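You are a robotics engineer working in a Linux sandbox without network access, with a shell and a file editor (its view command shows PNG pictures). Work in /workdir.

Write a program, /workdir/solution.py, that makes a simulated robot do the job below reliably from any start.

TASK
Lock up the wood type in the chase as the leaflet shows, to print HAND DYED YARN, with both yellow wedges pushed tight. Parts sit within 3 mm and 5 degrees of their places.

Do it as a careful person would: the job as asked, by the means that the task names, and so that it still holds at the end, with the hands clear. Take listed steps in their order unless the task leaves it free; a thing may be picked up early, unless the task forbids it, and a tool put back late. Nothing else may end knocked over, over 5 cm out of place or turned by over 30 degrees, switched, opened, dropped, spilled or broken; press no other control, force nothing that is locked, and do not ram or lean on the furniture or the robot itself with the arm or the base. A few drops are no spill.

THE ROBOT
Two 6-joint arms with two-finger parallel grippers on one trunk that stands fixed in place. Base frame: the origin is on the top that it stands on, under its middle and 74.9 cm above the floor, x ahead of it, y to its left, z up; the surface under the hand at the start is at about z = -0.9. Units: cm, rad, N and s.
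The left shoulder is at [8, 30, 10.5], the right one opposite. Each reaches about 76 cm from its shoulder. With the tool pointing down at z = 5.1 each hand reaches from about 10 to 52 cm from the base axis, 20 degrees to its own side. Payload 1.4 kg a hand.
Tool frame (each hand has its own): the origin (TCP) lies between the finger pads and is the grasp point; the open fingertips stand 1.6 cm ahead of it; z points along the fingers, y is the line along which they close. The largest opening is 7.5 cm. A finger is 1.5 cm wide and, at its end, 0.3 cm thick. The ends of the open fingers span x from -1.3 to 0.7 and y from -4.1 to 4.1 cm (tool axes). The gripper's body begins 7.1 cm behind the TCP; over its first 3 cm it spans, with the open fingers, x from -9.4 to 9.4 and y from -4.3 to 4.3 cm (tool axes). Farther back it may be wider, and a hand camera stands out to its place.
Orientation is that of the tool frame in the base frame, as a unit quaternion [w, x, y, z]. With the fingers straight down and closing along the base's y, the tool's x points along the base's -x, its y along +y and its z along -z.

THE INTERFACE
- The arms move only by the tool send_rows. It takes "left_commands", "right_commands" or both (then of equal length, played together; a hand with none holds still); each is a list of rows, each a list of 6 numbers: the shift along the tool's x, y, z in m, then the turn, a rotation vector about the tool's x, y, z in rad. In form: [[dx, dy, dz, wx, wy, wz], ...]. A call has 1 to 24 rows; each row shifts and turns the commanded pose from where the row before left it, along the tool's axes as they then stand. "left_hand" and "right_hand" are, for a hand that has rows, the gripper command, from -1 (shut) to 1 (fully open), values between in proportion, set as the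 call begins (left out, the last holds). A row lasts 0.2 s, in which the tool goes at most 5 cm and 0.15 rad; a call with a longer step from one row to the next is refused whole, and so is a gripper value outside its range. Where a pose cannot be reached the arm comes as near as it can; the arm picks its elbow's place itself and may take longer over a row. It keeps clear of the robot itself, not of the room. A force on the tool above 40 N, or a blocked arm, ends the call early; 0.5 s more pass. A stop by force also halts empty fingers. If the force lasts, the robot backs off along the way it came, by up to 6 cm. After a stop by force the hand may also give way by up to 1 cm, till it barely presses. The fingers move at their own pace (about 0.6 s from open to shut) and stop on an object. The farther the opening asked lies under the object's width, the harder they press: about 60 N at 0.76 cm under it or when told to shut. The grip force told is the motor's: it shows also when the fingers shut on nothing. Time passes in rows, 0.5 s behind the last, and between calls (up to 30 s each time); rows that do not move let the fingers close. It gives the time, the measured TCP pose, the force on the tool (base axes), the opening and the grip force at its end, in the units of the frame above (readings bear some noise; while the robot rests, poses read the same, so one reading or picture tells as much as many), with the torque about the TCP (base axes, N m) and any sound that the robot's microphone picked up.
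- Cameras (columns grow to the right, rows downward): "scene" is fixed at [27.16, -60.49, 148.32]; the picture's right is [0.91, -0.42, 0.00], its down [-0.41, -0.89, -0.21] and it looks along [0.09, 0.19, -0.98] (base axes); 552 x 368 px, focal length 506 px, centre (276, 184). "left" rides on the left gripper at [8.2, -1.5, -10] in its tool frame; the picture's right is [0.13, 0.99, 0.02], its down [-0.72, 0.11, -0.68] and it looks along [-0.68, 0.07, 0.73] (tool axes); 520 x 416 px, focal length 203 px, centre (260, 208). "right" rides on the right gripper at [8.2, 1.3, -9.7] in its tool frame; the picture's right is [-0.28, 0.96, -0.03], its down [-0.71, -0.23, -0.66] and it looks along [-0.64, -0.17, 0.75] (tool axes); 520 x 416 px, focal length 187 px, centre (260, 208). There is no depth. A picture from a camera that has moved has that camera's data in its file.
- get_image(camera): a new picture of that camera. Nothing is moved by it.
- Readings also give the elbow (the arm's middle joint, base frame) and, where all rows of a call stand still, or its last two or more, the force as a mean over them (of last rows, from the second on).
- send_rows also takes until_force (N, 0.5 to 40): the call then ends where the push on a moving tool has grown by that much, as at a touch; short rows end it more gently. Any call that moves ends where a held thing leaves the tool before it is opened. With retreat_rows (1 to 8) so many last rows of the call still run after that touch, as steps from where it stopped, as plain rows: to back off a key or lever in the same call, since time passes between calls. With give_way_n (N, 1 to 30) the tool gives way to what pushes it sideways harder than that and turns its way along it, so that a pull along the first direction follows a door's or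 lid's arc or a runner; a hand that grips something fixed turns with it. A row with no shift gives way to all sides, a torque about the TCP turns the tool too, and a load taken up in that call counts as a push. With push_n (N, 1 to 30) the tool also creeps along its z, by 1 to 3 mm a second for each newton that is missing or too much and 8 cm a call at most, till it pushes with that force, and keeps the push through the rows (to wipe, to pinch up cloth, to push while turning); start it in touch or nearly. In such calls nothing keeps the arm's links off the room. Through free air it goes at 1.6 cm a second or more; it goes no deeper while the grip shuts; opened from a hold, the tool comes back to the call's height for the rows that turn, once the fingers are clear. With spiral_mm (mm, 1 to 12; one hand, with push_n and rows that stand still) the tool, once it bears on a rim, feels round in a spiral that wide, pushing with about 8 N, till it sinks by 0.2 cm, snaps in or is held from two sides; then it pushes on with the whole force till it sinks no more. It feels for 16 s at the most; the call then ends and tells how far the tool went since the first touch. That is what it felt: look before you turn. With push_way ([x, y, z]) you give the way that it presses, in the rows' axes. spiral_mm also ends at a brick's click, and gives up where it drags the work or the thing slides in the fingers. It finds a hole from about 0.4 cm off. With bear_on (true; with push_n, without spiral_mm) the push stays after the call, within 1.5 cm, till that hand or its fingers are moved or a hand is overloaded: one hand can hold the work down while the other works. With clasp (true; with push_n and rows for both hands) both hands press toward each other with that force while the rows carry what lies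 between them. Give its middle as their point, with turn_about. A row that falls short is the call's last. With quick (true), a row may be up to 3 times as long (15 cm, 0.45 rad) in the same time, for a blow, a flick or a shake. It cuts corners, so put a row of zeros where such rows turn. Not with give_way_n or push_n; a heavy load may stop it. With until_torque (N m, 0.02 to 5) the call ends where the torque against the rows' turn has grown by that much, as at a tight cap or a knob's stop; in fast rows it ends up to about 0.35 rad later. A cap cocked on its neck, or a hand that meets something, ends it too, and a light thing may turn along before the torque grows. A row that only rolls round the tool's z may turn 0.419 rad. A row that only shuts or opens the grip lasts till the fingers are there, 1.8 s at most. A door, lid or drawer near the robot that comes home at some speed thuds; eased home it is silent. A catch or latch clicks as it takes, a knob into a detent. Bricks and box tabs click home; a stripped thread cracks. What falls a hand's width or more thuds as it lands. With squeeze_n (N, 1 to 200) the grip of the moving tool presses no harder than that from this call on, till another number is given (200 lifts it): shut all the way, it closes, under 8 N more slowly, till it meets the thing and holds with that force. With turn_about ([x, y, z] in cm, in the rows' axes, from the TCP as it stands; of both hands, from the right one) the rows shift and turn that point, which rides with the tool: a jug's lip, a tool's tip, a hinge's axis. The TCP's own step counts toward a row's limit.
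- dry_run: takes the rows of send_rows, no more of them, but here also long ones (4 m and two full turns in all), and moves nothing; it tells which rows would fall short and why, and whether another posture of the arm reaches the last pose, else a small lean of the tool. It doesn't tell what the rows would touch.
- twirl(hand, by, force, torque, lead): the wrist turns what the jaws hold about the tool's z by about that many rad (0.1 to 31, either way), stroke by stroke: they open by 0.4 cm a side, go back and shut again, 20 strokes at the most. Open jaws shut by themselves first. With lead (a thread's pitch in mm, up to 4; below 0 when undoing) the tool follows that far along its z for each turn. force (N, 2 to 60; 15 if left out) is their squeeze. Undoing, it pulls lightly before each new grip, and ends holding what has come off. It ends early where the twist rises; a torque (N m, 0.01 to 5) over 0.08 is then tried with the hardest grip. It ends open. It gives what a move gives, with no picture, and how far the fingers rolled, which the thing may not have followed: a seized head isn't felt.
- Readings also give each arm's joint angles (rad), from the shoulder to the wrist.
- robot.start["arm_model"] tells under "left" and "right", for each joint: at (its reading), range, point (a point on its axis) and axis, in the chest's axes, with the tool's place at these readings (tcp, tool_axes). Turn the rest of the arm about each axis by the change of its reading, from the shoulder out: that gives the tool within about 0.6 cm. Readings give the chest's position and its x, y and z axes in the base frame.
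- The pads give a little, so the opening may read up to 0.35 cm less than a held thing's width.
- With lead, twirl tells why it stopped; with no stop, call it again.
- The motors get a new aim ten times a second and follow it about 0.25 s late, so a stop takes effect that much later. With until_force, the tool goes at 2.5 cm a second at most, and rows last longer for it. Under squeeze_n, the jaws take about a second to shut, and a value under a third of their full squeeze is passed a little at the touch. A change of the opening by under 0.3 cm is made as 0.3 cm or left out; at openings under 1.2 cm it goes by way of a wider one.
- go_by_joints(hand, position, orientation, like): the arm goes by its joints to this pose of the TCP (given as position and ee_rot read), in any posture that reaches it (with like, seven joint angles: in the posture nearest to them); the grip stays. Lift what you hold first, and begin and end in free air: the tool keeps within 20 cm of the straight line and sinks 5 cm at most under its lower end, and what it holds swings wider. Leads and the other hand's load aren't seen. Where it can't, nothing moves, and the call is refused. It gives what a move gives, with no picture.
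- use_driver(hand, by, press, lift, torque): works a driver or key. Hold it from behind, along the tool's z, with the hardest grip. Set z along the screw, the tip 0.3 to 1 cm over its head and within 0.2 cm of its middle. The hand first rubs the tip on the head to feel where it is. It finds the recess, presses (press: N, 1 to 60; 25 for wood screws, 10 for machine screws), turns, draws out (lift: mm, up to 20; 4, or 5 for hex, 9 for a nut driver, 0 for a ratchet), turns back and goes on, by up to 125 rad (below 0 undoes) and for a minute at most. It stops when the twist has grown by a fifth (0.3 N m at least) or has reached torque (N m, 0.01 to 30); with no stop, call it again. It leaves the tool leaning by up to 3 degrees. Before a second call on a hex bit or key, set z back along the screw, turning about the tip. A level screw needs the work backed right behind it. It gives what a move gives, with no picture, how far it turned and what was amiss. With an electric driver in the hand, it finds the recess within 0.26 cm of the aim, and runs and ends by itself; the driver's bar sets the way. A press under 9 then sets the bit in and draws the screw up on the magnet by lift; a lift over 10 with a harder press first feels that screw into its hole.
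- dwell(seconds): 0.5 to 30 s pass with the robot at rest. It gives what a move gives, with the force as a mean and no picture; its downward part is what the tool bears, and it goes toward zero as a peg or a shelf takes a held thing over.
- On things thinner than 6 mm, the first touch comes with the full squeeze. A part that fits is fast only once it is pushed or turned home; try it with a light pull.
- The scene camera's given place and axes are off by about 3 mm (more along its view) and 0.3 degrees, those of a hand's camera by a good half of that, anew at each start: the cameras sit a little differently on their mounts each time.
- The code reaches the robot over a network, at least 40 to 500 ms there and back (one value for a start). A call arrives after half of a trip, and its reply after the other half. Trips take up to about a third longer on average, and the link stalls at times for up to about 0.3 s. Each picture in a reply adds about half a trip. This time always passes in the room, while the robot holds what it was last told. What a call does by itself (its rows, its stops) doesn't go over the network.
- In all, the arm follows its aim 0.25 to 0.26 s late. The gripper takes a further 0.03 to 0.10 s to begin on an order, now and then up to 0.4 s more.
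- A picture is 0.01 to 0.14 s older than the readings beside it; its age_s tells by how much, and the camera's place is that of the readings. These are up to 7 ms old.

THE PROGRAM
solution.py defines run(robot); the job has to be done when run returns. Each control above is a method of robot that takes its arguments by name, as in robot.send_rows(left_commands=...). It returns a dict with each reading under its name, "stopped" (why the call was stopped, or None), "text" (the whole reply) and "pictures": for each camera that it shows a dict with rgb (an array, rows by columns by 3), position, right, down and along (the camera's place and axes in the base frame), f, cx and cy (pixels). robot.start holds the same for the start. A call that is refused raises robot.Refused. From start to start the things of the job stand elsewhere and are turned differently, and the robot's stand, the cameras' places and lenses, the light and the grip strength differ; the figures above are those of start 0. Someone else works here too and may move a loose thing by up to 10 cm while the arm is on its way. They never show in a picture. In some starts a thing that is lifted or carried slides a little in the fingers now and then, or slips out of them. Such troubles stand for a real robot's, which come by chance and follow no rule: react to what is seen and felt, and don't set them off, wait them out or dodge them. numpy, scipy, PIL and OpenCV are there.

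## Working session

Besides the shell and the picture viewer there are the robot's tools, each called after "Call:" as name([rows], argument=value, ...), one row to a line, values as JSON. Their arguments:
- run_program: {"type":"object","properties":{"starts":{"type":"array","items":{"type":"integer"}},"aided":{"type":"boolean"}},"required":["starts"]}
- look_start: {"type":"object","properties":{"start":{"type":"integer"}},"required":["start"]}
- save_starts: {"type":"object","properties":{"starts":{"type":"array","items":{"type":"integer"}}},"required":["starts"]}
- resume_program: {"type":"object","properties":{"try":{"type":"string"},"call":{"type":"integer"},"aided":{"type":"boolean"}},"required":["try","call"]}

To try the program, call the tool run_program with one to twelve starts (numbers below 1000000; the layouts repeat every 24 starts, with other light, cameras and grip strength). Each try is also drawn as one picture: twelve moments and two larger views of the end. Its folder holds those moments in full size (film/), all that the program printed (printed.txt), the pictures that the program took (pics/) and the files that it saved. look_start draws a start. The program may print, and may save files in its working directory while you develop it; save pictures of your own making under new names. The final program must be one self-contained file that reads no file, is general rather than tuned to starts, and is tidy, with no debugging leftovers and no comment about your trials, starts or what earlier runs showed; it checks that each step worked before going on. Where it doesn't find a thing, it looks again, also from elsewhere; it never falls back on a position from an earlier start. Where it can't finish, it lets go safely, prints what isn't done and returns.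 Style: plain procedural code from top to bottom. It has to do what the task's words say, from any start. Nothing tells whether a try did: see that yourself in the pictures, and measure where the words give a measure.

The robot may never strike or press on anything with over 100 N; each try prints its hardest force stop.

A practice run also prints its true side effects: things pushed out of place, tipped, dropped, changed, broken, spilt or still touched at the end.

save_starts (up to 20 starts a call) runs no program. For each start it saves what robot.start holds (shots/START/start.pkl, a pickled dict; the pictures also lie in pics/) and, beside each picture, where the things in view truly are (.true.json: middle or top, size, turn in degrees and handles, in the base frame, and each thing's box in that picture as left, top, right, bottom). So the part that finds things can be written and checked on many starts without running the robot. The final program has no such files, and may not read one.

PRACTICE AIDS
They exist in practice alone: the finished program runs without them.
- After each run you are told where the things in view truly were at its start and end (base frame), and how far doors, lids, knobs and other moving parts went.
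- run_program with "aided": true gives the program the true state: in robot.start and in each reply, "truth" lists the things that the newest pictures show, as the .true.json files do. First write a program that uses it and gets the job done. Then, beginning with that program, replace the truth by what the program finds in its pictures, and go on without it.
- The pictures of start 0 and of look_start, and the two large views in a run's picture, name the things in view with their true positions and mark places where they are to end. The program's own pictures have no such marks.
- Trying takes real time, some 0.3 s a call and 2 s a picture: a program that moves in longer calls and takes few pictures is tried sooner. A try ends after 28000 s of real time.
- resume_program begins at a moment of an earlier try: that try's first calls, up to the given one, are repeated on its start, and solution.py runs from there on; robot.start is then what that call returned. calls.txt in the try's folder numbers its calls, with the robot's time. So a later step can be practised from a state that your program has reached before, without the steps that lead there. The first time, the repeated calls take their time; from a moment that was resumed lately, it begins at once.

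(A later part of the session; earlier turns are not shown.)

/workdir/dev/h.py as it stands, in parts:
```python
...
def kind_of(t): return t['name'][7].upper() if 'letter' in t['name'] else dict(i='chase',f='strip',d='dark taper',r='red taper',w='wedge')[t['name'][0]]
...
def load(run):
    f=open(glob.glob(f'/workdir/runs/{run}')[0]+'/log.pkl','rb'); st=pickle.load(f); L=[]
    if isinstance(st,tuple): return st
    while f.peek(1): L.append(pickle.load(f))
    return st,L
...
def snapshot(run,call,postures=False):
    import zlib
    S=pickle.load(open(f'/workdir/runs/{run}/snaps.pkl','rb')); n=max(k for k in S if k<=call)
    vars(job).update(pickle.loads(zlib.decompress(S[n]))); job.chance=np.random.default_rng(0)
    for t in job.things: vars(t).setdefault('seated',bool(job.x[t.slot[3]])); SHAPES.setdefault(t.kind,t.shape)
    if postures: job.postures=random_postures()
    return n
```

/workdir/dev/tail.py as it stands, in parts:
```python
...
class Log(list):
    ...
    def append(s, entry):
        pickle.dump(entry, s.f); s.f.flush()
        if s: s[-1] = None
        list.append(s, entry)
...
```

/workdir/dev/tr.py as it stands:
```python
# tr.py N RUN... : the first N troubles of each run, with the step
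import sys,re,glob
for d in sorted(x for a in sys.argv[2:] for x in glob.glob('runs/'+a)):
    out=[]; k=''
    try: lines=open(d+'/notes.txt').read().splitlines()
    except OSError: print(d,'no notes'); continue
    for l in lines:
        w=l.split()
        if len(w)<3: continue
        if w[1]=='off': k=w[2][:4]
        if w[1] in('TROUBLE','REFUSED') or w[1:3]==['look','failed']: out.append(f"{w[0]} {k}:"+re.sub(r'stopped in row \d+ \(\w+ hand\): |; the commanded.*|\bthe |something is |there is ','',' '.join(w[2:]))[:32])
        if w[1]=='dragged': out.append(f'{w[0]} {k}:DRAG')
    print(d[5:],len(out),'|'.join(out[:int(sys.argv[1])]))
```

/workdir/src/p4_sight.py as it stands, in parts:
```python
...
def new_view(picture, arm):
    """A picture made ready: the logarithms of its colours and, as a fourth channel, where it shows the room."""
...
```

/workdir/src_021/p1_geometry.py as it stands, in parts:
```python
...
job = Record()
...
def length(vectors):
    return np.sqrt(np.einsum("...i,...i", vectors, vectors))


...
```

Call:
run_program(starts=[25,26,30,31,34,37,39,43], aided=true)

```text
start 25: the program ran to its end; ended at 1852 s after 693 calls; force stops 0; side effects: none; picture: runs/022_start25/film.png
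truly, at the start (base frame, cm): iron chase middle [29.9, -21.9, 0.0], turned -42.0 degrees; letter d block middle [16.9, 13.2, 0.3], turned 135.0 degrees; letter n block middle [30.5, -0.5, 0.3], turned -29.0 degrees; letter a block middle [22.6, -5.7, 0.3], turned 137.0 degrees; letter h block middle [39.8, -8.4, 0.3], turned -145.0 degrees; furniture strip middle [30.3, -55.6, 0.0], turned -12.0 degrees; letter d block middle [66.5, -45.9, 0.3], turned -27.0 degrees; letter e block middle [25.3, -44.0, 0.3], turned 109.0 degrees; letter y block middle [21.1, -37.7, 0.3], turned -141.0 degrees; letter d block middle [50.0, -22.8, 0.3], turned 29.0 degrees; furniture strip middle [45.3, -38.9, 0.0], turned 49.0 degrees; letter n block middle [-9.5, -21.3, 0.3], turned -89.0 degrees; letter r block middle [47.0, -15.8, 0.3], turned -143.0 degrees; letter a block middle [-8.1, -5.3, 0.3], turned -32.0 degrees; letter y block middle [66.0, -30.9, 0.3], turned 150.0 degrees; dark taper stick middle [36.1, -39.0, 0.0], turned 49.0 degrees
truly, at the end (base frame, cm): iron chase middle [29.9, -21.9, 0.0], turned -42.0 degrees; letter d block middle [29.6, -11.1, 0.9], turned -42.0 degrees; letter n block middle [32.2, -13.5, 0.9], turned -42.0 degrees; letter a block middle [35.0, -16.0, 0.9], turned -42.0 degrees; letter h block middle [37.8, -18.5, 0.9], turned 138.0 degrees; furniture strip middle [52.0, -37.1, -0.2], turned 61.0 degrees; letter d block middle [66.5, -45.9, 0.3], turned -27.0 degrees; letter y block middle [32.1, -59.6, 0.3], turned 43.0 degrees; letter d block middle [50.2, -22.7, 0.3], turned 31.0 degrees; furniture strip middle [31.7, -16.9, 0.6], turned -42.0 degrees; letter n block middle [31.9, -18.4, 3.5], turned -145.0 degrees; letter a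 block middle [-8.1, -5.3, 0.3], turned -32.0 degrees; letter y block middle [66.0, -30.9, 0.3], turned 150.0 degrees; dark taper stick middle [28.2, -22.2, 1.7], turned -79.0 degrees; red taper stick middle [43.9, -47.5, 0.0], turned 72.0 degrees; wedge quoin middle [17.2, 12.5, 0.2], turned 139.0 degrees
calls 693 real 2069 cpu 415 mem 520

start 26: the program ran to its end; ended at 1994 s after 673 calls; force stops 0; side effects: none; picture: runs/022_start26/film.png
truly, at the start (base frame, cm): iron chase middle [31.4, 4.7, 0.1], turned -98.0 degrees; letter d block middle [32.8, 31.2, 0.4], turned -92.0 degrees; letter n block middle [48.1, 9.4, 0.4], turned -60.0 degrees; letter a block middle [53.2, 32.2, 0.4], turned 171.0 degrees; letter h block middle [44.6, -8.9, 0.4], turned 36.0 degrees; furniture strip middle [14.9, -9.6, 0.1], turned 2.0 degrees; letter d block middle [20.3, 25.8, 0.4], turned -100.0 degrees; letter e block middle [26.2, 25.3, 0.4], turned -3.0 degrees; letter y block middle [33.9, 23.8, 0.4], turned -91.0 degrees; letter d block middle [1.4, -17.9, 0.4], turned -61.0 degrees; furniture strip middle [22.8, -20.1, 0.1], turned 166.0 degrees; letter n block middle [47.4, 26.0, 0.4], turned -12.0 degrees; letter r block middle [46.3, 2.5, 0.4], turned 79.0 degrees; letter a block middle [28.8, 37.7, 0.4], turned -168.0 degrees; letter y block middle [10.0, 10.0, 0.4], turned -144.0 degrees; dark taper stick middle [31.1, -13.7, 0.1], turned 172.0 degrees
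truly, at the end (base frame, cm): iron chase middle [31.4, 4.7, 0.1], turned -98.0 degrees; letter d block middle [39.5, 10.6, 0.9], turned -98.0 degrees; letter n block middle [18.0, -14.4, 1.4], turned 167.0 degrees; letter a block middle [38.6, 3.9, 0.9], turned -98.0 degrees; letter h block middle [38.1, 0.5, 0.9], turned 82.0 degrees; furniture strip middle [36.1, 5.9, 0.7], turned 82.0 degrees; letter d block middle [20.3, 25.8, 0.4], turned -100.0 degrees; letter e block middle [21.7, -2.3, 2.1], turned 114.0 degrees; letter y block middle [33.4, 19.9, 0.4], turned 136.0 degrees; letter d block middle [1.4, -17.9, 0.4], turned -61.0 degrees; furniture strip middle [25.6, -31.2, -0.1], turned -16.0 degrees; letter n block middle [39.0, 7.3, 0.9], turned -98.0 degrees; letter r block middle [23.1, -8.3, 0.4], turned -105.0 degrees; letter a block middle [47.0, 22.9, 0.4], turned -129.0 degrees; letter y block middle [10.0, 10.0, 0.4], turned -144.0 degrees; dark taper stick middle [40.5, -19.7, 0.1], turned 92.0 degrees
calls 673 real 2047 cpu 418 mem 535

start 30: the program ran to its end; ended at 1812 s after 690 calls; force stops 0; side effects: none; picture: runs/022_start30/film.png
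truly, at the start (base frame, cm): iron chase middle [38.5, -16.5, 0.8], turned -29.0 degrees; letter d block middle [19.7, -18.3, 1.0], turned 152.0 degrees; letter n block middle [27.2, -5.0, 1.0], turned 110.0 degrees; letter a block middle [41.3, -0.2, 1.0], turned -75.0 degrees; letter h block middle [56.4, -11.0, 1.0], turned 46.0 degrees; furniture strip middle [51.0, -37.5, 0.8], turned -131.0 degrees; letter d block middle [75.8, -21.9, 1.0], turned -116.0 degrees; letter y block middle [32.4, -31.0, 1.0], turned 52.0 degrees; letter d block middle [21.1, -8.4, 1.0], turned -145.0 degrees; furniture strip middle [50.0, -26.4, 0.8], turned 37.0 degrees; letter n block middle [18.3, -27.9, 1.0], turned -64.0 degrees; letter r block middle [62.7, -31.5, 1.0], turned -98.0 degrees; letter a block middle [23.1, 9.7, 1.0], turned 156.0 degrees; letter y block middle [15.6, 16.1, 1.0], turned -124.0 degrees; dark taper stick middle [68.4, -45.5, 0.8], turned 102.0 degrees; red taper stick middle [60.9, -42.1, 0.8], turned 73.0 degrees
truly, at the end (base frame, cm): iron chase middle [38.5, -16.5, 0.8], turned -29.0 degrees; letter d block middle [36.1, -7.3, 1.5], turned -29.0 degrees; letter n block middle [38.9, -8.9, 1.5], turned -29.0 degrees; letter a block middle [30.9, -15.5, 2.2], turned 151.0 degrees; letter h block middle [44.6, -12.1, 1.5], turned -29.0 degrees; furniture strip middle [39.0, -11.9, 1.3], turned 151.0 degrees; letter d block middle [75.8, -21.9, 1.0], turned -116.0 degrees; letter y block middle [32.4, -31.0, 1.0], turned 52.0 degrees; letter d block middle [21.1, -8.4, 1.0], turned -145.0 degrees; furniture strip middle [50.6, -31.2, 0.5], turned -166.0 degrees; letter n block middle [18.3, -27.9, 1.0], turned -64.0 degrees; letter r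 block middle [35.2, -15.7, 1.5], turned -177.0 degrees; letter a block middle [41.7, -10.4, 1.5], turned -29.0 degrees; letter y block middle [30.5, 1.7, 1.0], turned -115.0 degrees; dark taper stick middle [63.8, -21.9, 0.8], turned 30.0 degrees; red taper stick middle [64.5, -38.3, 0.8], turned 111.0 degrees
calls 690 real 1969 cpu 396 mem 508

start 31: the program ran to its end; ended at 2142 s after 739 calls; force stops 0; side effects: none; picture: runs/022_start31/film.png
truly, at the start (base frame, cm): iron chase middle [41.0, -19.7, 0.9], turned -38.0 degrees; letter d block middle [81.5, -21.2, 1.2], turned 28.0 degrees; letter n block middle [33.2, 1.0, 1.2], turned 123.0 degrees; letter h block middle [24.2, -37.8, 1.2], turned -104.0 degrees; furniture strip middle [56.8, -30.4, 0.9], turned -120.0 degrees; letter d block middle [21.1, -21.1, 1.2], turned -174.0 degrees; letter e block middle [14.7, -19.6, 1.2], turned -29.0 degrees; letter y block middle [0.2, -14.5, 1.2], turned 81.0 degrees; letter d block middle [22.1, 13.3, 1.2], turned -22.0 degrees; furniture strip middle [78.5, -38.0, 0.9], turned 63.0 degrees; letter n block middle [33.6, -46.2, 1.2], turned 37.0 degrees; letter r block middle [15.5, -4.5, 1.2], turned 110.0 degrees; letter a block middle [13.8, 9.5, 1.2], turned -67.0 degrees; letter y block middle [27.1, -9.9, 1.2], turned 169.0 degrees; dark taper stick middle [32.7, -34.8, 0.9], turned -24.0 degrees; red taper stick middle [63.1, -56.3, 0.9], turned 153.0 degrees
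truly, at the end (base frame, cm): iron chase middle [41.0, -19.7, 0.9], turned -38.0 degrees; letter d block middle [81.5, -21.2, 1.2], turned 28.0 degrees; letter n block middle [42.7, -11.6, 1.7], turned 142.0 degrees; letter h block middle [48.2, -15.9, 1.7], turned -38.0 degrees; furniture strip middle [42.4, -14.9, 1.4], turned 142.0 degrees; letter d block middle [21.1, -21.1, 1.2], turned -174.0 degrees; letter e block middle [47.3, -35.0, 1.2], turned -140.0 degrees; letter y block middle [16.1, 21.1, 1.2], turned -70.0 degrees; letter d block middle [40.0, -9.6, 1.7], turned -38.0 degrees; furniture strip middle [63.6, -42.7, 0.9], turned 62.0 degrees; letter n block middle [38.5, -19.9, 1.7], turned 94.0 degrees; letter a block middle [45.4, -13.8, 1.7], turned -38.0 degrees; letter y block middle [27.1, -9.9, 1.2], turned 170.0 degrees; red taper stick middle [33.6, -23.5, 2.3], turned 174.0 degrees; wedge quoin middle [57.3, -28.7, 1.0], turned -11.0 degrees; wedge quoin middle [69.4, -10.4, 1.0], turned -31.0 degrees
calls 739 real 2121 cpu 402 mem 518

start 34: the program ran to its end; ended at 1671 s after 620 calls; force stops 0; side effects: none; picture: runs/022_start34/film.png
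truly, at the start (base frame, cm): iron chase middle [41.8, -20.6, 0.5], turned -45.0 degrees; letter d block middle [3.3, -10.7, 0.8], turned 45.0 degrees; letter n block middle [13.8, -23.6, 0.8], turned 86.0 degrees; letter a block middle [33.7, 5.5, 0.8], turned -34.0 degrees; letter h block middle [17.2, 3.4, 0.8], turned 13.0 degrees; furniture strip middle [24.9, -31.8, 0.6], turned -179.0 degrees; letter d block middle [21.8, 13.8, 0.8], turned -18.0 degrees; letter e block middle [34.8, 17.5, 0.8], turned 56.0 degrees; letter y block middle [19.2, -13.5, 0.8], turned 89.0 degrees; letter d block middle [39.4, -0.5, 0.8], turned -113.0 degrees; furniture strip middle [52.9, -37.2, 0.6], turned 46.0 degrees; letter n block middle [73.2, -32.5, 0.8], turned 160.0 degrees; letter r block middle [48.5, -35.4, 0.8], turned -153.0 degrees; letter a block middle [26.0, -7.6, 0.8], turned 80.0 degrees; letter y block middle [60.6, -23.8, 0.8], turned -50.0 degrees; dark taper stick middle [56.7, -40.1, 0.6], turned 48.0 degrees
truly, at the end (base frame, cm): iron chase middle [41.8, -20.6, 0.5], turned -45.0 degrees; letter d block middle [3.3, -10.7, 0.8], turned 45.0 degrees; letter n block middle [44.6, -12.3, 1.4], turned 135.0 degrees; letter a block middle [34.2, 12.8, 0.8], turned 82.0 degrees; letter h block middle [49.9, -17.6, 1.4], turned -45.0 degrees; furniture strip middle [43.8, -15.8, 1.1], turned 135.0 degrees; letter d block middle [21.8, 13.8, 0.8], turned -18.0 degrees; letter e block middle [35.4, 18.0, 0.8], turned 70.0 degrees; letter y block middle [38.6, -28.2, 1.4], turned -128.0 degrees; letter d block middle [42.0, -9.8, 1.4], turned -45.0 degrees; furniture strip middle [24.9, -7.2, 0.3], turned 100.0 degrees; letter n block middle [37.8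, -22.1, 1.4], turned -168.0 degrees; letter r block middle [15.6, -14.8, 0.8], turned -96.0 degrees; letter a block middle [47.2, -14.9, 1.4], turned -45.0 degrees; letter y block middle [60.6, -23.8, 0.8], turned -50.0 degrees; dark taper stick middle [57.5, -46.0, -0.1], turned 63.0 degrees
calls 620 real 1860 cpu 367 mem 516

start 37: the program ran to its end; ended at 1810 s after 609 calls; force stops 0; side effects: none; picture: runs/022_start37/film.png
truly, at the start (base frame, cm): iron chase middle [46.3, -36.8, 0.4], turned 99.0 degrees; letter d block middle [24.4, -23.6, 0.7], turned 13.0 degrees; letter n block middle [17.0, -33.4, 0.7], turned -33.0 degrees; letter a block middle [46.0, -61.0, 0.7], turned -4.0 degrees; letter h block middle [37.7, 3.6, 0.7], turned -129.0 degrees; furniture strip middle [37.9, -52.2, 0.4], turned 9.0 degrees; letter d block middle [56.0, -0.4, 0.7], turned -47.0 degrees; letter e block middle [18.8, -13.1, 0.7], turned -107.0 degrees; letter y block middle [49.2, -15.5, 0.7], turned 159.0 degrees; letter d block middle [6.6, -16.4, 0.7], turned -143.0 degrees; furniture strip middle [44.6, -54.9, 0.4], turned 30.0 degrees; letter n block middle [40.6, -20.3, 0.7], turned -39.0 degrees; letter r block middle [61.7, -62.2, 0.7], turned -148.0 degrees; letter a block middle [42.5, -71.4, 0.7], turned -76.0 degrees; letter y block middle [24.4, -9.0, 0.7], turned -40.0 degrees; dark taper stick middle [17.5, -52.6, 0.4], turned -131.0 degrees
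truly, at the end (base frame, cm): iron chase middle [46.3, -36.8, 0.4], turned 99.0 degrees; letter d block middle [39.8, -45.3, 1.3], turned 99.0 degrees; letter n block middle [40.9, -65.3, 0.7], turned 25.0 degrees; letter a block middle [38.6, -38.2, 1.3], turned 99.0 degrees; letter h block middle [38.0, -34.5, 1.3], turned -81.0 degrees; furniture strip middle [41.8, -39.5, 1.0], turned 99.0 degrees; letter d block middle [56.0, -0.4, 0.7], turned -47.0 degrees; letter e block middle [34.5, -30.7, 2.6], turned 121.0 degrees; letter y block middle [46.8, -51.2, 0.7], turned -151.0 degrees; letter d block middle [6.6, -16.4, 0.7], turned -143.0 degrees; furniture strip middle [31.0, 5.7, 0.4], turned -58.0 degrees; letter n block middle [39.2, -41.8, 1.3], turned -81.0 degrees; letter r block middle [47.3, -37.2, 1.3], turned -156.0 degrees; letter a block middle [26.1, -44.2, 0.7], turned -42.0 degrees; letter y block middle [24.4, -9.0, 0.7], turned -40.0 degrees; dark taper stick middle [31.6, -40.6, 0.4], turned 104.0 degrees
calls 609 real 1911 cpu 374 mem 520

start 39: the program ran to its end; ended at 1670 s after 597 calls; force stops 0; side effects: none; picture: runs/022_start39/film.png
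truly, at the start (base frame, cm): iron chase middle [32.9, -21.9, 0.6], turned -85.0 degrees; letter d block middle [44.8, 12.0, 0.9], turned -11.0 degrees; letter n block middle [43.2, 2.3, 0.9], turned 26.0 degrees; letter a block middle [20.8, 5.0, 0.9], turned 167.0 degrees; letter h block middle [30.4, -41.4, 0.9], turned 91.0 degrees; furniture strip middle [18.9, -58.9, 0.7], turned -172.0 degrees; letter d block middle [11.7, 4.3, 0.9], turned 170.0 degrees; letter e block middle [45.3, -42.3, 0.9], turned -127.0 degrees; letter y block middle [15.7, -19.8, 0.9], turned -162.0 degrees; letter d block middle [29.5, -2.2, 0.9], turned -114.0 degrees; furniture strip middle [37.6, -56.1, 0.7], turned 167.0 degrees; letter n block middle [47.5, -19.2, 0.9], turned -38.0 degrees; letter r block middle [20.1, -7.2, 0.9], turned -13.0 degrees; letter a block middle [14.4, -31.1, 0.9], turned -177.0 degrees; letter y block middle [42.1, -7.2, 0.9], turned 162.0 degrees; dark taper stick middle [29.3, -49.1, 0.7], turned 20.0 degrees
truly, at the end (base frame, cm): 
calls 597 real 1901 cpu 380 mem 506

start 43: the program ran to its end; ended at 1875 s after 599 calls; force stops 0; side effects: none; picture: runs/022_start43/film.png
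truly, at the start (base frame, cm): iron chase middle [30.4, -8.8, 0.3], turned -83.0 degrees; letter d block middle [46.0, 1.1, 0.6], turned -17.0 degrees; letter n block middle [13.4, 12.1, 0.6], turned 58.0 degrees; letter a block middle [10.9, 4.3, 0.6], turned -137.0 degrees; letter h block middle [39.9, -28.3, 0.6], turned 170.0 degrees; furniture strip middle [29.9, -37.1, 0.4], turned -177.0 degrees; letter d block middle [47.2, -28.0, 0.6], turned 47.0 degrees; letter e block middle [14.9, 28.0, 0.6], turned -122.0 degrees; letter y block middle [22.5, 21.2, 0.6], turned -32.0 degrees; letter d block middle [21.8, 11.0, 0.6], turned 19.0 degrees; furniture strip middle [16.5, -32.7, 0.4], turned -83.0 degrees; letter n block middle [33.6, 28.9, 0.6], turned 134.0 degrees; letter r block middle [39.9, -43.1, 0.6], turned 112.0 degrees; letter a block middle [30.2, 8.9, 0.6], turned -16.0 degrees; letter y block middle [44.3, 9.4, 0.6], turned -108.0 degrees; dark taper stick middle [13.0, -16.6, 0.4], turned -69.0 degrees
truly, at the end (base frame, cm): iron chase middle [30.4, -8.8, 0.3], turned -83.0 degrees; letter d block middle [46.0, 1.1, 0.6], turned -17.0 degrees; letter n block middle [37.4, -4.2, 1.2], turned 97.0 degrees; letter a block middle [33.7, -13.7, 2.3], turned 105.0 degrees; letter h block middle [38.2, -11.4, 1.2], turned 96.0 degrees; furniture strip middle [34.7, -6.4, 0.9], turned -83.0 degrees; letter d block middle [47.2, -28.0, 0.6], turned 47.0 degrees; letter e block middle [14.9, 28.0, 0.6], turned -122.0 degrees; letter y block middle [22.5, 21.2, 0.6], turned -32.0 degrees; letter d block middle [37.0, -0.9, 1.2], turned -83.0 degrees; furniture strip middle [26.4, -33.5, 0.1], turned -24.0 degrees; letter n block middle [37.2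, -0.3, 3.6], turned 145.0 degrees; letter r block middle [27.5, -3.7, 1.2], turned -51.0 degrees; letter a block middle [37.8, -7.7, 1.2], turned -83.0 degrees; letter y block middle [33.2, -30.3, 0.6], turned 6.0 degrees; dark taper stick middle [21.4, 1.1, 2.2], turned -74.0 degrees
calls 599 real 1973 cpu 406 mem 562
```

```bash
cd /workdir && cat >> dev/h.py <<'E'
def cases(run):
    f=open(f'/workdir/runs/{run}/cases.pkl','rb')
    while f.peek(1): yield Record(run=run,**pickle.load(f))
def case_truth(c):
    T=[t for l in c.truth for t in l if kind_of(t)==c.kind]
    t=min(T,key=lambda t:length(np.array(t['centre'][:2])-c.middle),default=None)
    return t if t and length(np.array(t['centre'][:2])-c.middle)<14 else None
def case_views(c):
    snapshot(c.run,c.call); V=[]
    for d in c.views:
        a=job.arms[d['arm']=='right']; g=a.gap; a.gap=d['gap']; v=new_view(dict(f=d['f'],rgb=d['rgb'],cx=d['centre'][0]+.5,cy=d['centre'][1]+.5),a); v.frame=d['frame']; a.gap=g; V.append(v)
    return V
E
cat > dev/f1.py <<'E'
exec(open('dev/h.py').read())
import re
for d in sorted(glob.glob('runs/'+sys.argv[1])):
    N=open(d+'/notes.txt').read().splitlines(); out=[]
    for c in cases(d[5:]):
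        if c.but: continue
        t=case_truth(c); l=[x for x in N if x.startswith(f'{c.call} located')]; s=f"{c.call}{'T' if c.stray<2 else ''} {c.kind[:4]} t{t.get('tilt',0):.0f}" if t else f"{c.call} {c.kind[:4]} ?"
        if l:
            x=np.array(re.search(r'\[(.*)\]',l[0]).group(1).split(),float); f=re.search(r'face (\d)',l[0])
            s+=f" {'f'+f.group(1) if f else 'up'}{'~%.0f'%np.degrees(length(x[4:])) if length(x[4:]) else ''} {l[0].split()[-1][1:]}"+(f" e{length(x[:2]-t['centre'][:2]):.1f}" if t else '')
        else: s+=' NONE'
        out.append(s)
    print(d[14:],' | '.join(out))
E
python dev/f1.py '022_*'; python dev/tr.py 5 '022_*'; grep -c anchor runs/022_*/notes.txt | cut -d: -f2 | xargs
```

```text
25 235 stri t12 f2~13 .49 e2.3 | 262T stri t90 f1 .51 e2.1 | 294T stri t90 f1 .64 e2.4 | 328T stri t90 f1~21 .54 e1.6 | 348 wedg ? up .72 | 370 E t90 f0 .44 e2.5 | 397 E ? up~5 .58 | 420 dark t8 up~7 .45 e2.3 | 443 Y t180 up .43 e2.2 | 465 wedg ? f2 .52 | 496 wedg ? f1 .66 | 526 wedg ? f2 .72 | 553 wedg ? f1 .73 | 572 R t0 up .92 e2.5 | 591 red  t78 f1~20 .61 e2.5 | 623T red  t0 up .43 e1.9 | 643 N t29 up~29 .82 e2.0
26 253 stri t0 f2~1 .54 e0.4 | 287T stri t90 f1 .37 e0.4 | 317T stri t90 f1 .41 e0.4 | 357 wedg ? f2 .62 | 393 wedg ? f1 .62 | 424 wedg ? f2 .65 | 453 wedg ? f1 .63 | 475 E t0 up~2 .81 e0.5 | 495 dark t90 f1~9 .58 e0.5 | 529T dark t0 up .53 e0.5 | 552 Y t0 up .63 e0.4 | 577 R t90 f0 .57 e0.5 | 609T R t180 up .40 e0.2 | 629 red  ? up~22 .47 | 651 N t35 up~36 .77 e0.7 | 671 A t0 up .60 e0.4
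30 237 stri t0 f2 .49 e0.4 | 271T stri t90 f1 .51 e0.4 | 304T stri t90 f1 .43 e0.6 | 334T stri t90 f1 .44 e0.6 | 355 wedg ? up .65 | 391 dark t90 f1~9 .39 e0.6 | 426T dark t0 up .52 e0.5 | 447 Y ? up .35 | 468 wedg ? f1 .66 | 497 wedg ? up .69 | 521 R t180 f0 .57 e9.6 | 552 R ? f0 .44 | 581 R ? f0~6 .51 | 635 red  t81 f1~12 .62 e0.6 | 665T red  t0 up .58 e0.7 | 687 A t144 up~36 .57 e0.8
022_start25 5 646 stri:A is not where it was|646 stri:job is given up|658 stri:job is given up|666 stri:job is given up|690 stri:job is given up
022_start26 6 336 stri:a pose is out of reach|336 stri:job is given up|337 stri:job is given up|556 stri:wedge fallen on face 1 has moved|556 stri:job is given up
022_start30 12 356 stri:arm fell short|356 stri:job is given up|357 stri:job is given up|365 stri:DRAG|588 stri:held thing left tool
022_start31 10 246 stri:DRAG|261 stri:DRAG|270 stri:DRAG|272 stri:'NoneType' object has no attribu|272 stri:job is given up
022_start34 8 298 stri:arm fell short|298 stri:job is given up|302 stri:job is given up|364 stri:in way down|364 stri:job is given up
022_start37 1 519 stri:DRAG
022_start39 7 302 stri:in way down|302 stri:job is given up|303 stri:job is given up|392 stri:arm fell short|392 stri:job is given up
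022_start43 6 356 stri:wedge fallen on face 1 has moved|356 stri:job is given up|356 stri:job is given up|357 stri:arm fell short|357 stri:job is given up
3 8 15 17 7 6 3 6Traceback (most recent call last):
  File "/workdir/dev/f1.py", line 7, in <module>
    t=case_truth(c); l=[x for x in N if x.startswith(f'{c.call} located')]; s=f"{c.call}{'T' if c.stray<2 else ''} {c.kind[:4]} t{t.get('tilt',0):.0f}" if t else f"{c.call} {c.kind[:4]} ?"
  File "<string>", line 104, in case_truth
  File "<string>", line 7, in kind_of
KeyError: 't'
```

```bash
cd /workdir && wc -l src/*.py && cat src/p8z_fallen.py
```

```text
   119 src/p1_geometry.py
   121 src/p2_parts.py
   141 src/p3_state.py
   159 src/p4_sight.py
   198 src/p5_track.py
   310 src/p6_motion.py
   429 src/p7_survey.py
   371 src/p8_carry.py
   152 src/p8z_fallen.py
   377 src/p9_forme.py
  2377 total


# ---------------------------------------------------------------- parts that have fallen or do not sit flat

FACES = np.array([np.eye(4), spin(0, np.pi), *(spin(axis, side * np.pi / 2) for axis in (0, 1) for side in (1, -1))])
FLIPS = np.array([np.eye(4), *(spin(axis, np.pi) for axis in range(3))])
COMPASS = spin(2, np.arange(8) * np.pi / 4)[:, :3, 0].astype(np.float32)


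def relief(middle, solids):
    """The heights of the table and the solids, a little shrunk, within 25 cm of a middle."""
    points = lattice(*[spread(25, 1 / GRAIN)] * 2, [job.x[LEVEL]])[:, [1, 0, 2]] + [*middle, 0]
    hits = [first_hits(solids, row + [0, 0, 6], row) for row in points.reshape(-1, 50 * GRAIN + 1, 3)]
    heights = cv2.erode(np.float32(job.x[LEVEL] + 6 - 6 * np.array(hits)), np.ones((3, 3)))
    return Record(corner=points[0, :2], heights=heights[..., None])


def skin(shape):
    """Points close together on a block's edges."""
    low, high = (np.c_[shape.outline, np.full(4, z)] for z in (0, shape.top))
    pairs = zip([*low, *high, *low], [*np.roll(low, 1, 0), *np.roll(high, 1, 0), *high])
    return np.vstack([np.linspace(a, b, int(length(b - a) / 0.7) + 2)[1:] for a, b in pairs]).astype(np.float32)


def footing(shape, frames, ground):
    """For a part in each frame: how far it floats above a relief, and how far it would be from balancing on it."""
    points = apply(np.float32(frames @ scaled(job.x[SIZE])), skin(shape))
    gaps = points[..., 2] - sample(ground.heights, (points[..., :2] - ground.corner) * GRAIN)[..., 0]
    least = gaps.min(1, keepdims=True)
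    props = (points - points.mean(1, keepdims=True)) @ COMPASS.T - 5 * (gaps - least)[..., None]
    return least[:, 0], np.maximum(-props.max(1).min(1), 0)


def jostled(shape, frames, stray):
    """The frames shifted and turned at random about the part's middle, by about so many cm."""
    middle, half = shift(0, 0, shape.top / 2), np.ptp(shape.outline, axis=0) / 2
    scales = stray / np.array([1, 1, half.max(), 1, max(half[1], 1.2), max(half[0], 1.2)])
    changes = job.chance.normal(0, scales, (len(frames), 6)) * (job.chance.random((len(frames), 6)) < 0.6)
    return frames @ middle @ nudged(changes) @ inverse(middle)


def tumbled(shape, middle, stray, ground):
    """Random frames in which a part may have come to rest near a middle."""
    count, chance = 3000, job.chance
    faces = chance.choice(FACES[:4 if shape.outline.max() > 4 else 6], count)
    extents = np.ptp(apply(faces, skin(shape)[::3]), axis=1)[:, :2]
    tilts = chance.uniform(-1, 1, (count, 2)) * np.minimum(2.6 / extents, 0.8) * (chance.random((count, 2)) < 0.55)
    frames = (shift(*chance.normal(middle, stray, (count, 2)).T) @ spin(2, chance.uniform(0, 2 * np.pi, count))
              @ spin(1, tilts[:, 0]) @ spin(0, tilts[:, 1]) @ faces @ shift(0, 0, -shape.top / 2))
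    gaps, imbalance = footing(shape, frames, ground)
    return (shift(0, 0, -gaps) @ frames)[imbalance < 0.6]


def locate(shape, views, middle, stray, but=None):
    """The frame, however it is turned, in which a part best shows near a middle, and how clearly it does."""
    solids = all_solids(but)
    ground, depths = relief(middle, solids), [depth_map(view, solids) for view in views]

    def merits(frames, wires):
        agree, count = sum(np.array(wire_scores(view, field, wires, frames @ scaled(job.x[SIZE]))) for view, field in zip(views, fields))
        gaps, imbalance = footing(shape, frames, ground)
        return ((agree - 0.12 * count) / (0.5 * len(views) * len(shape.wires))
                - 0.15 * np.maximum(abs(gaps) - 0.15, 0) - 0.05 * imbalance)

    fields = [wire_field(view, 1.6, depth) for view, depth in zip(views, depths)]
    batches = (tumbled(shape, middle, stray, ground) for _ in range(int(40 * stray)))
    frames = np.vstack([batch[np.argsort(-merits(batch, shape.wires))[:3]] for batch in batches if len(batch)])
    for round_, step in enumerate(np.geomspace(0.3, 0.04, 14)):
        if round_ == 5:
            fields = [wire_field(view, 0.9, depth) for view, depth in zip(views, depths)]
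            centre = shift(*shape.wires[:, 0].mean(0))
            frames = (frames[:, None] @ centre @ FLIPS @ inverse(centre)).reshape(-1, 4, 4)
        tries = np.concatenate([frames, jostled(shape, np.tile(frames, (3000 // len(frames), 1, 1)), step)])
        scores = merits(tries, shape.all_wires if round_ >= 5 else shape.wires).reshape(-1, len(frames))
        frames = tries.reshape(-1, len(frames), 4, 4)[scores.argmax(0), np.arange(len(frames))]
        frames = frames[np.argsort(-scores.max(0))[:int(0.6 * len(frames)) + 2]]
    return frames[0], scores.max()


def place_thing(kind, frame):
    """Adds a part that lies in a frame. One that is not upright counts as a plain block with its top towards +x."""
    shape, axis = SHAPES[kind], abs(frame[2, :3]).argmax()
    if frame[2, 2] < abs(frame[2, axis]):
        sizes = np.r_[np.ptp(shape.outline[:, 0]), (shape.outline[2:, 1] - shape.outline[:2, 1]).mean(), shape.top]
        up, top = np.eye(3)[axis] * np.sign(frame[2, axis]), np.eye(3)[2 if axis < 2 else sizes[:2].argmin()]
        turn = shift(*shape.outline.mean(0) * job.x[SIZE], shape.top / 2 * job.x[SIZE])
        turn[:3, :3] = np.transpose([top, np.cross(up, top), up])
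        width, depth, height = sizes @ abs(turn[:3, :3])
        kind, frame = f"{kind} fallen on face {axis}", frame @ turn @ shift(0, 0, -height / 2 * job.x[SIZE])
        SHAPES[kind] = block_shape(rectangle(width, depth), height, np.pi)
    thing = new_thing(kind, spot_of(frame), 0.15, 1)
    lay(thing, spot_of(frame))
    if abs(apply(inverse(thing_frame(thing)) @ frame, np.c_[thing.shape.outline, np.zeros(4)])[:, 2]).max() > 0.55:
        yaw, *tilts = Rotation.from_matrix(frame[:3, :3]).as_euler("ZXY")
        job.x[thing.slot], thing.seated = [*frame[:2, 3], yaw, frame[2, 3] - job.x[LEVEL], *tilts], False
    return thing


def look_round(middle):
    views = []
    for _ in range(4):
        views += filter(None, [look_closely(middle, views, 16)])
    return views


def find_fallen(kind, middle, stray):
    """Looks from several sides for a part that has fallen near a middle. True if it is found."""
    views = look_round(middle)
    keep_case(kind, views, middle, stray)  # dev
    frame, score = locate(SHAPES[kind], views, middle, stray) if views else (None, 0)
    if score > 0.2:
        thing = place_thing(kind, frame)
        note("located", thing.kind, job.x[thing.slot], thing.seated, score)
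    return score > 0.2


def quarter_turns(arm, thing, hold, frames, costs):
    """The cost and the frame for setting a fallen part down at one of the frames, turned so that it tips upright."""
    half_width, half_height = thing.shape.outline[:, 0].max() * job.x[SIZE], thing.shape.top / 2 * job.x[SIZE]
    plans = [(np.inf, None)]
    for angle, cost in ((1.57, 0), (1.4, 0.3), (1.25, 1), (1.12, 2.5), (1.0, 5), (0, 30)):
        turned = shift(0, 0, half_width * np.sin(angle) + half_height * np.cos(angle)) @ spin(1, -angle) @ shift(0, 0, -half_height)
        if (turned @ hold)[2, 2] < -0.3 and len(frames):
            total = cost + costs + strain(arm, thing, shift(0, 0, 0.5) @ frames @ turned @ hold, grip_widths(thing, hold) + 0.5)
            plans.append((total.min(), frames[total.argmin()] @ turned))
    return min(plans, key=lambda plan: plan[0])


def plan_turn(thing):
    """Like plan_pick, for giving a fallen part a quarter turn."""
    yaw, tilt, along = lattice(np.arange(4) * np.pi / 2, spread(0.9, 0.15), spread(1, 1) * 0.25 * thing.shape.outline.max()).T
    height = np.maximum(thing.shape.top / 2 * job.x[SIZE], 1.05 + 0.2 * abs(tilt))
    holds = shift(0, 0, height) @ spin(2, yaw) @ shift(along) @ DOWN @ spin(1, -tilt) @ shift(0, 0, -1.1)
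    holds = holds[grip_widths(thing, holds) < 5.5]
    (frames, detours), plans = free_frames(thing), [(np.inf, None, None, np.inf)]
    for arm in job.arms:
        tools = thing_frame(thing) @ holds
        costs = strain(arm, thing, tools, grip_widths(thing, holds) + 1.5) + 2 * tried_before(tools) + 3 * abs(holds[:, 0, 1])
        for i in np.argsort(costs + 4 * holds[:, 0, 2])[:min(np.isfinite(costs).sum(), 12)]:
            plans.append((costs[i] + quarter_turns(arm, thing, holds[i], frames, detours)[0], arm, holds[i], costs.min() - 3))
    return min(plans, key=lambda plan: plan[0])


def turn_up(kind, thing):
    """Sets a held, fallen part down with a quarter turn and sees how it lies then."""
    cost, frame = quarter_turns(thing.holder, thing, hold_of(thing), *free_frames(thing))
    if np.isinf(cost):
        raise Trouble(f"there is nowhere to put the {kind} down")
    note("turn", cost, frame[:3, 3], frame[2, 2])
    set_down(thing, lambda hold: shift(0, 0, [0.7, 0.1]) @ frame, False)
    forget(thing)
    find_fallen(kind, frame[:2, 3], 1.5)
```

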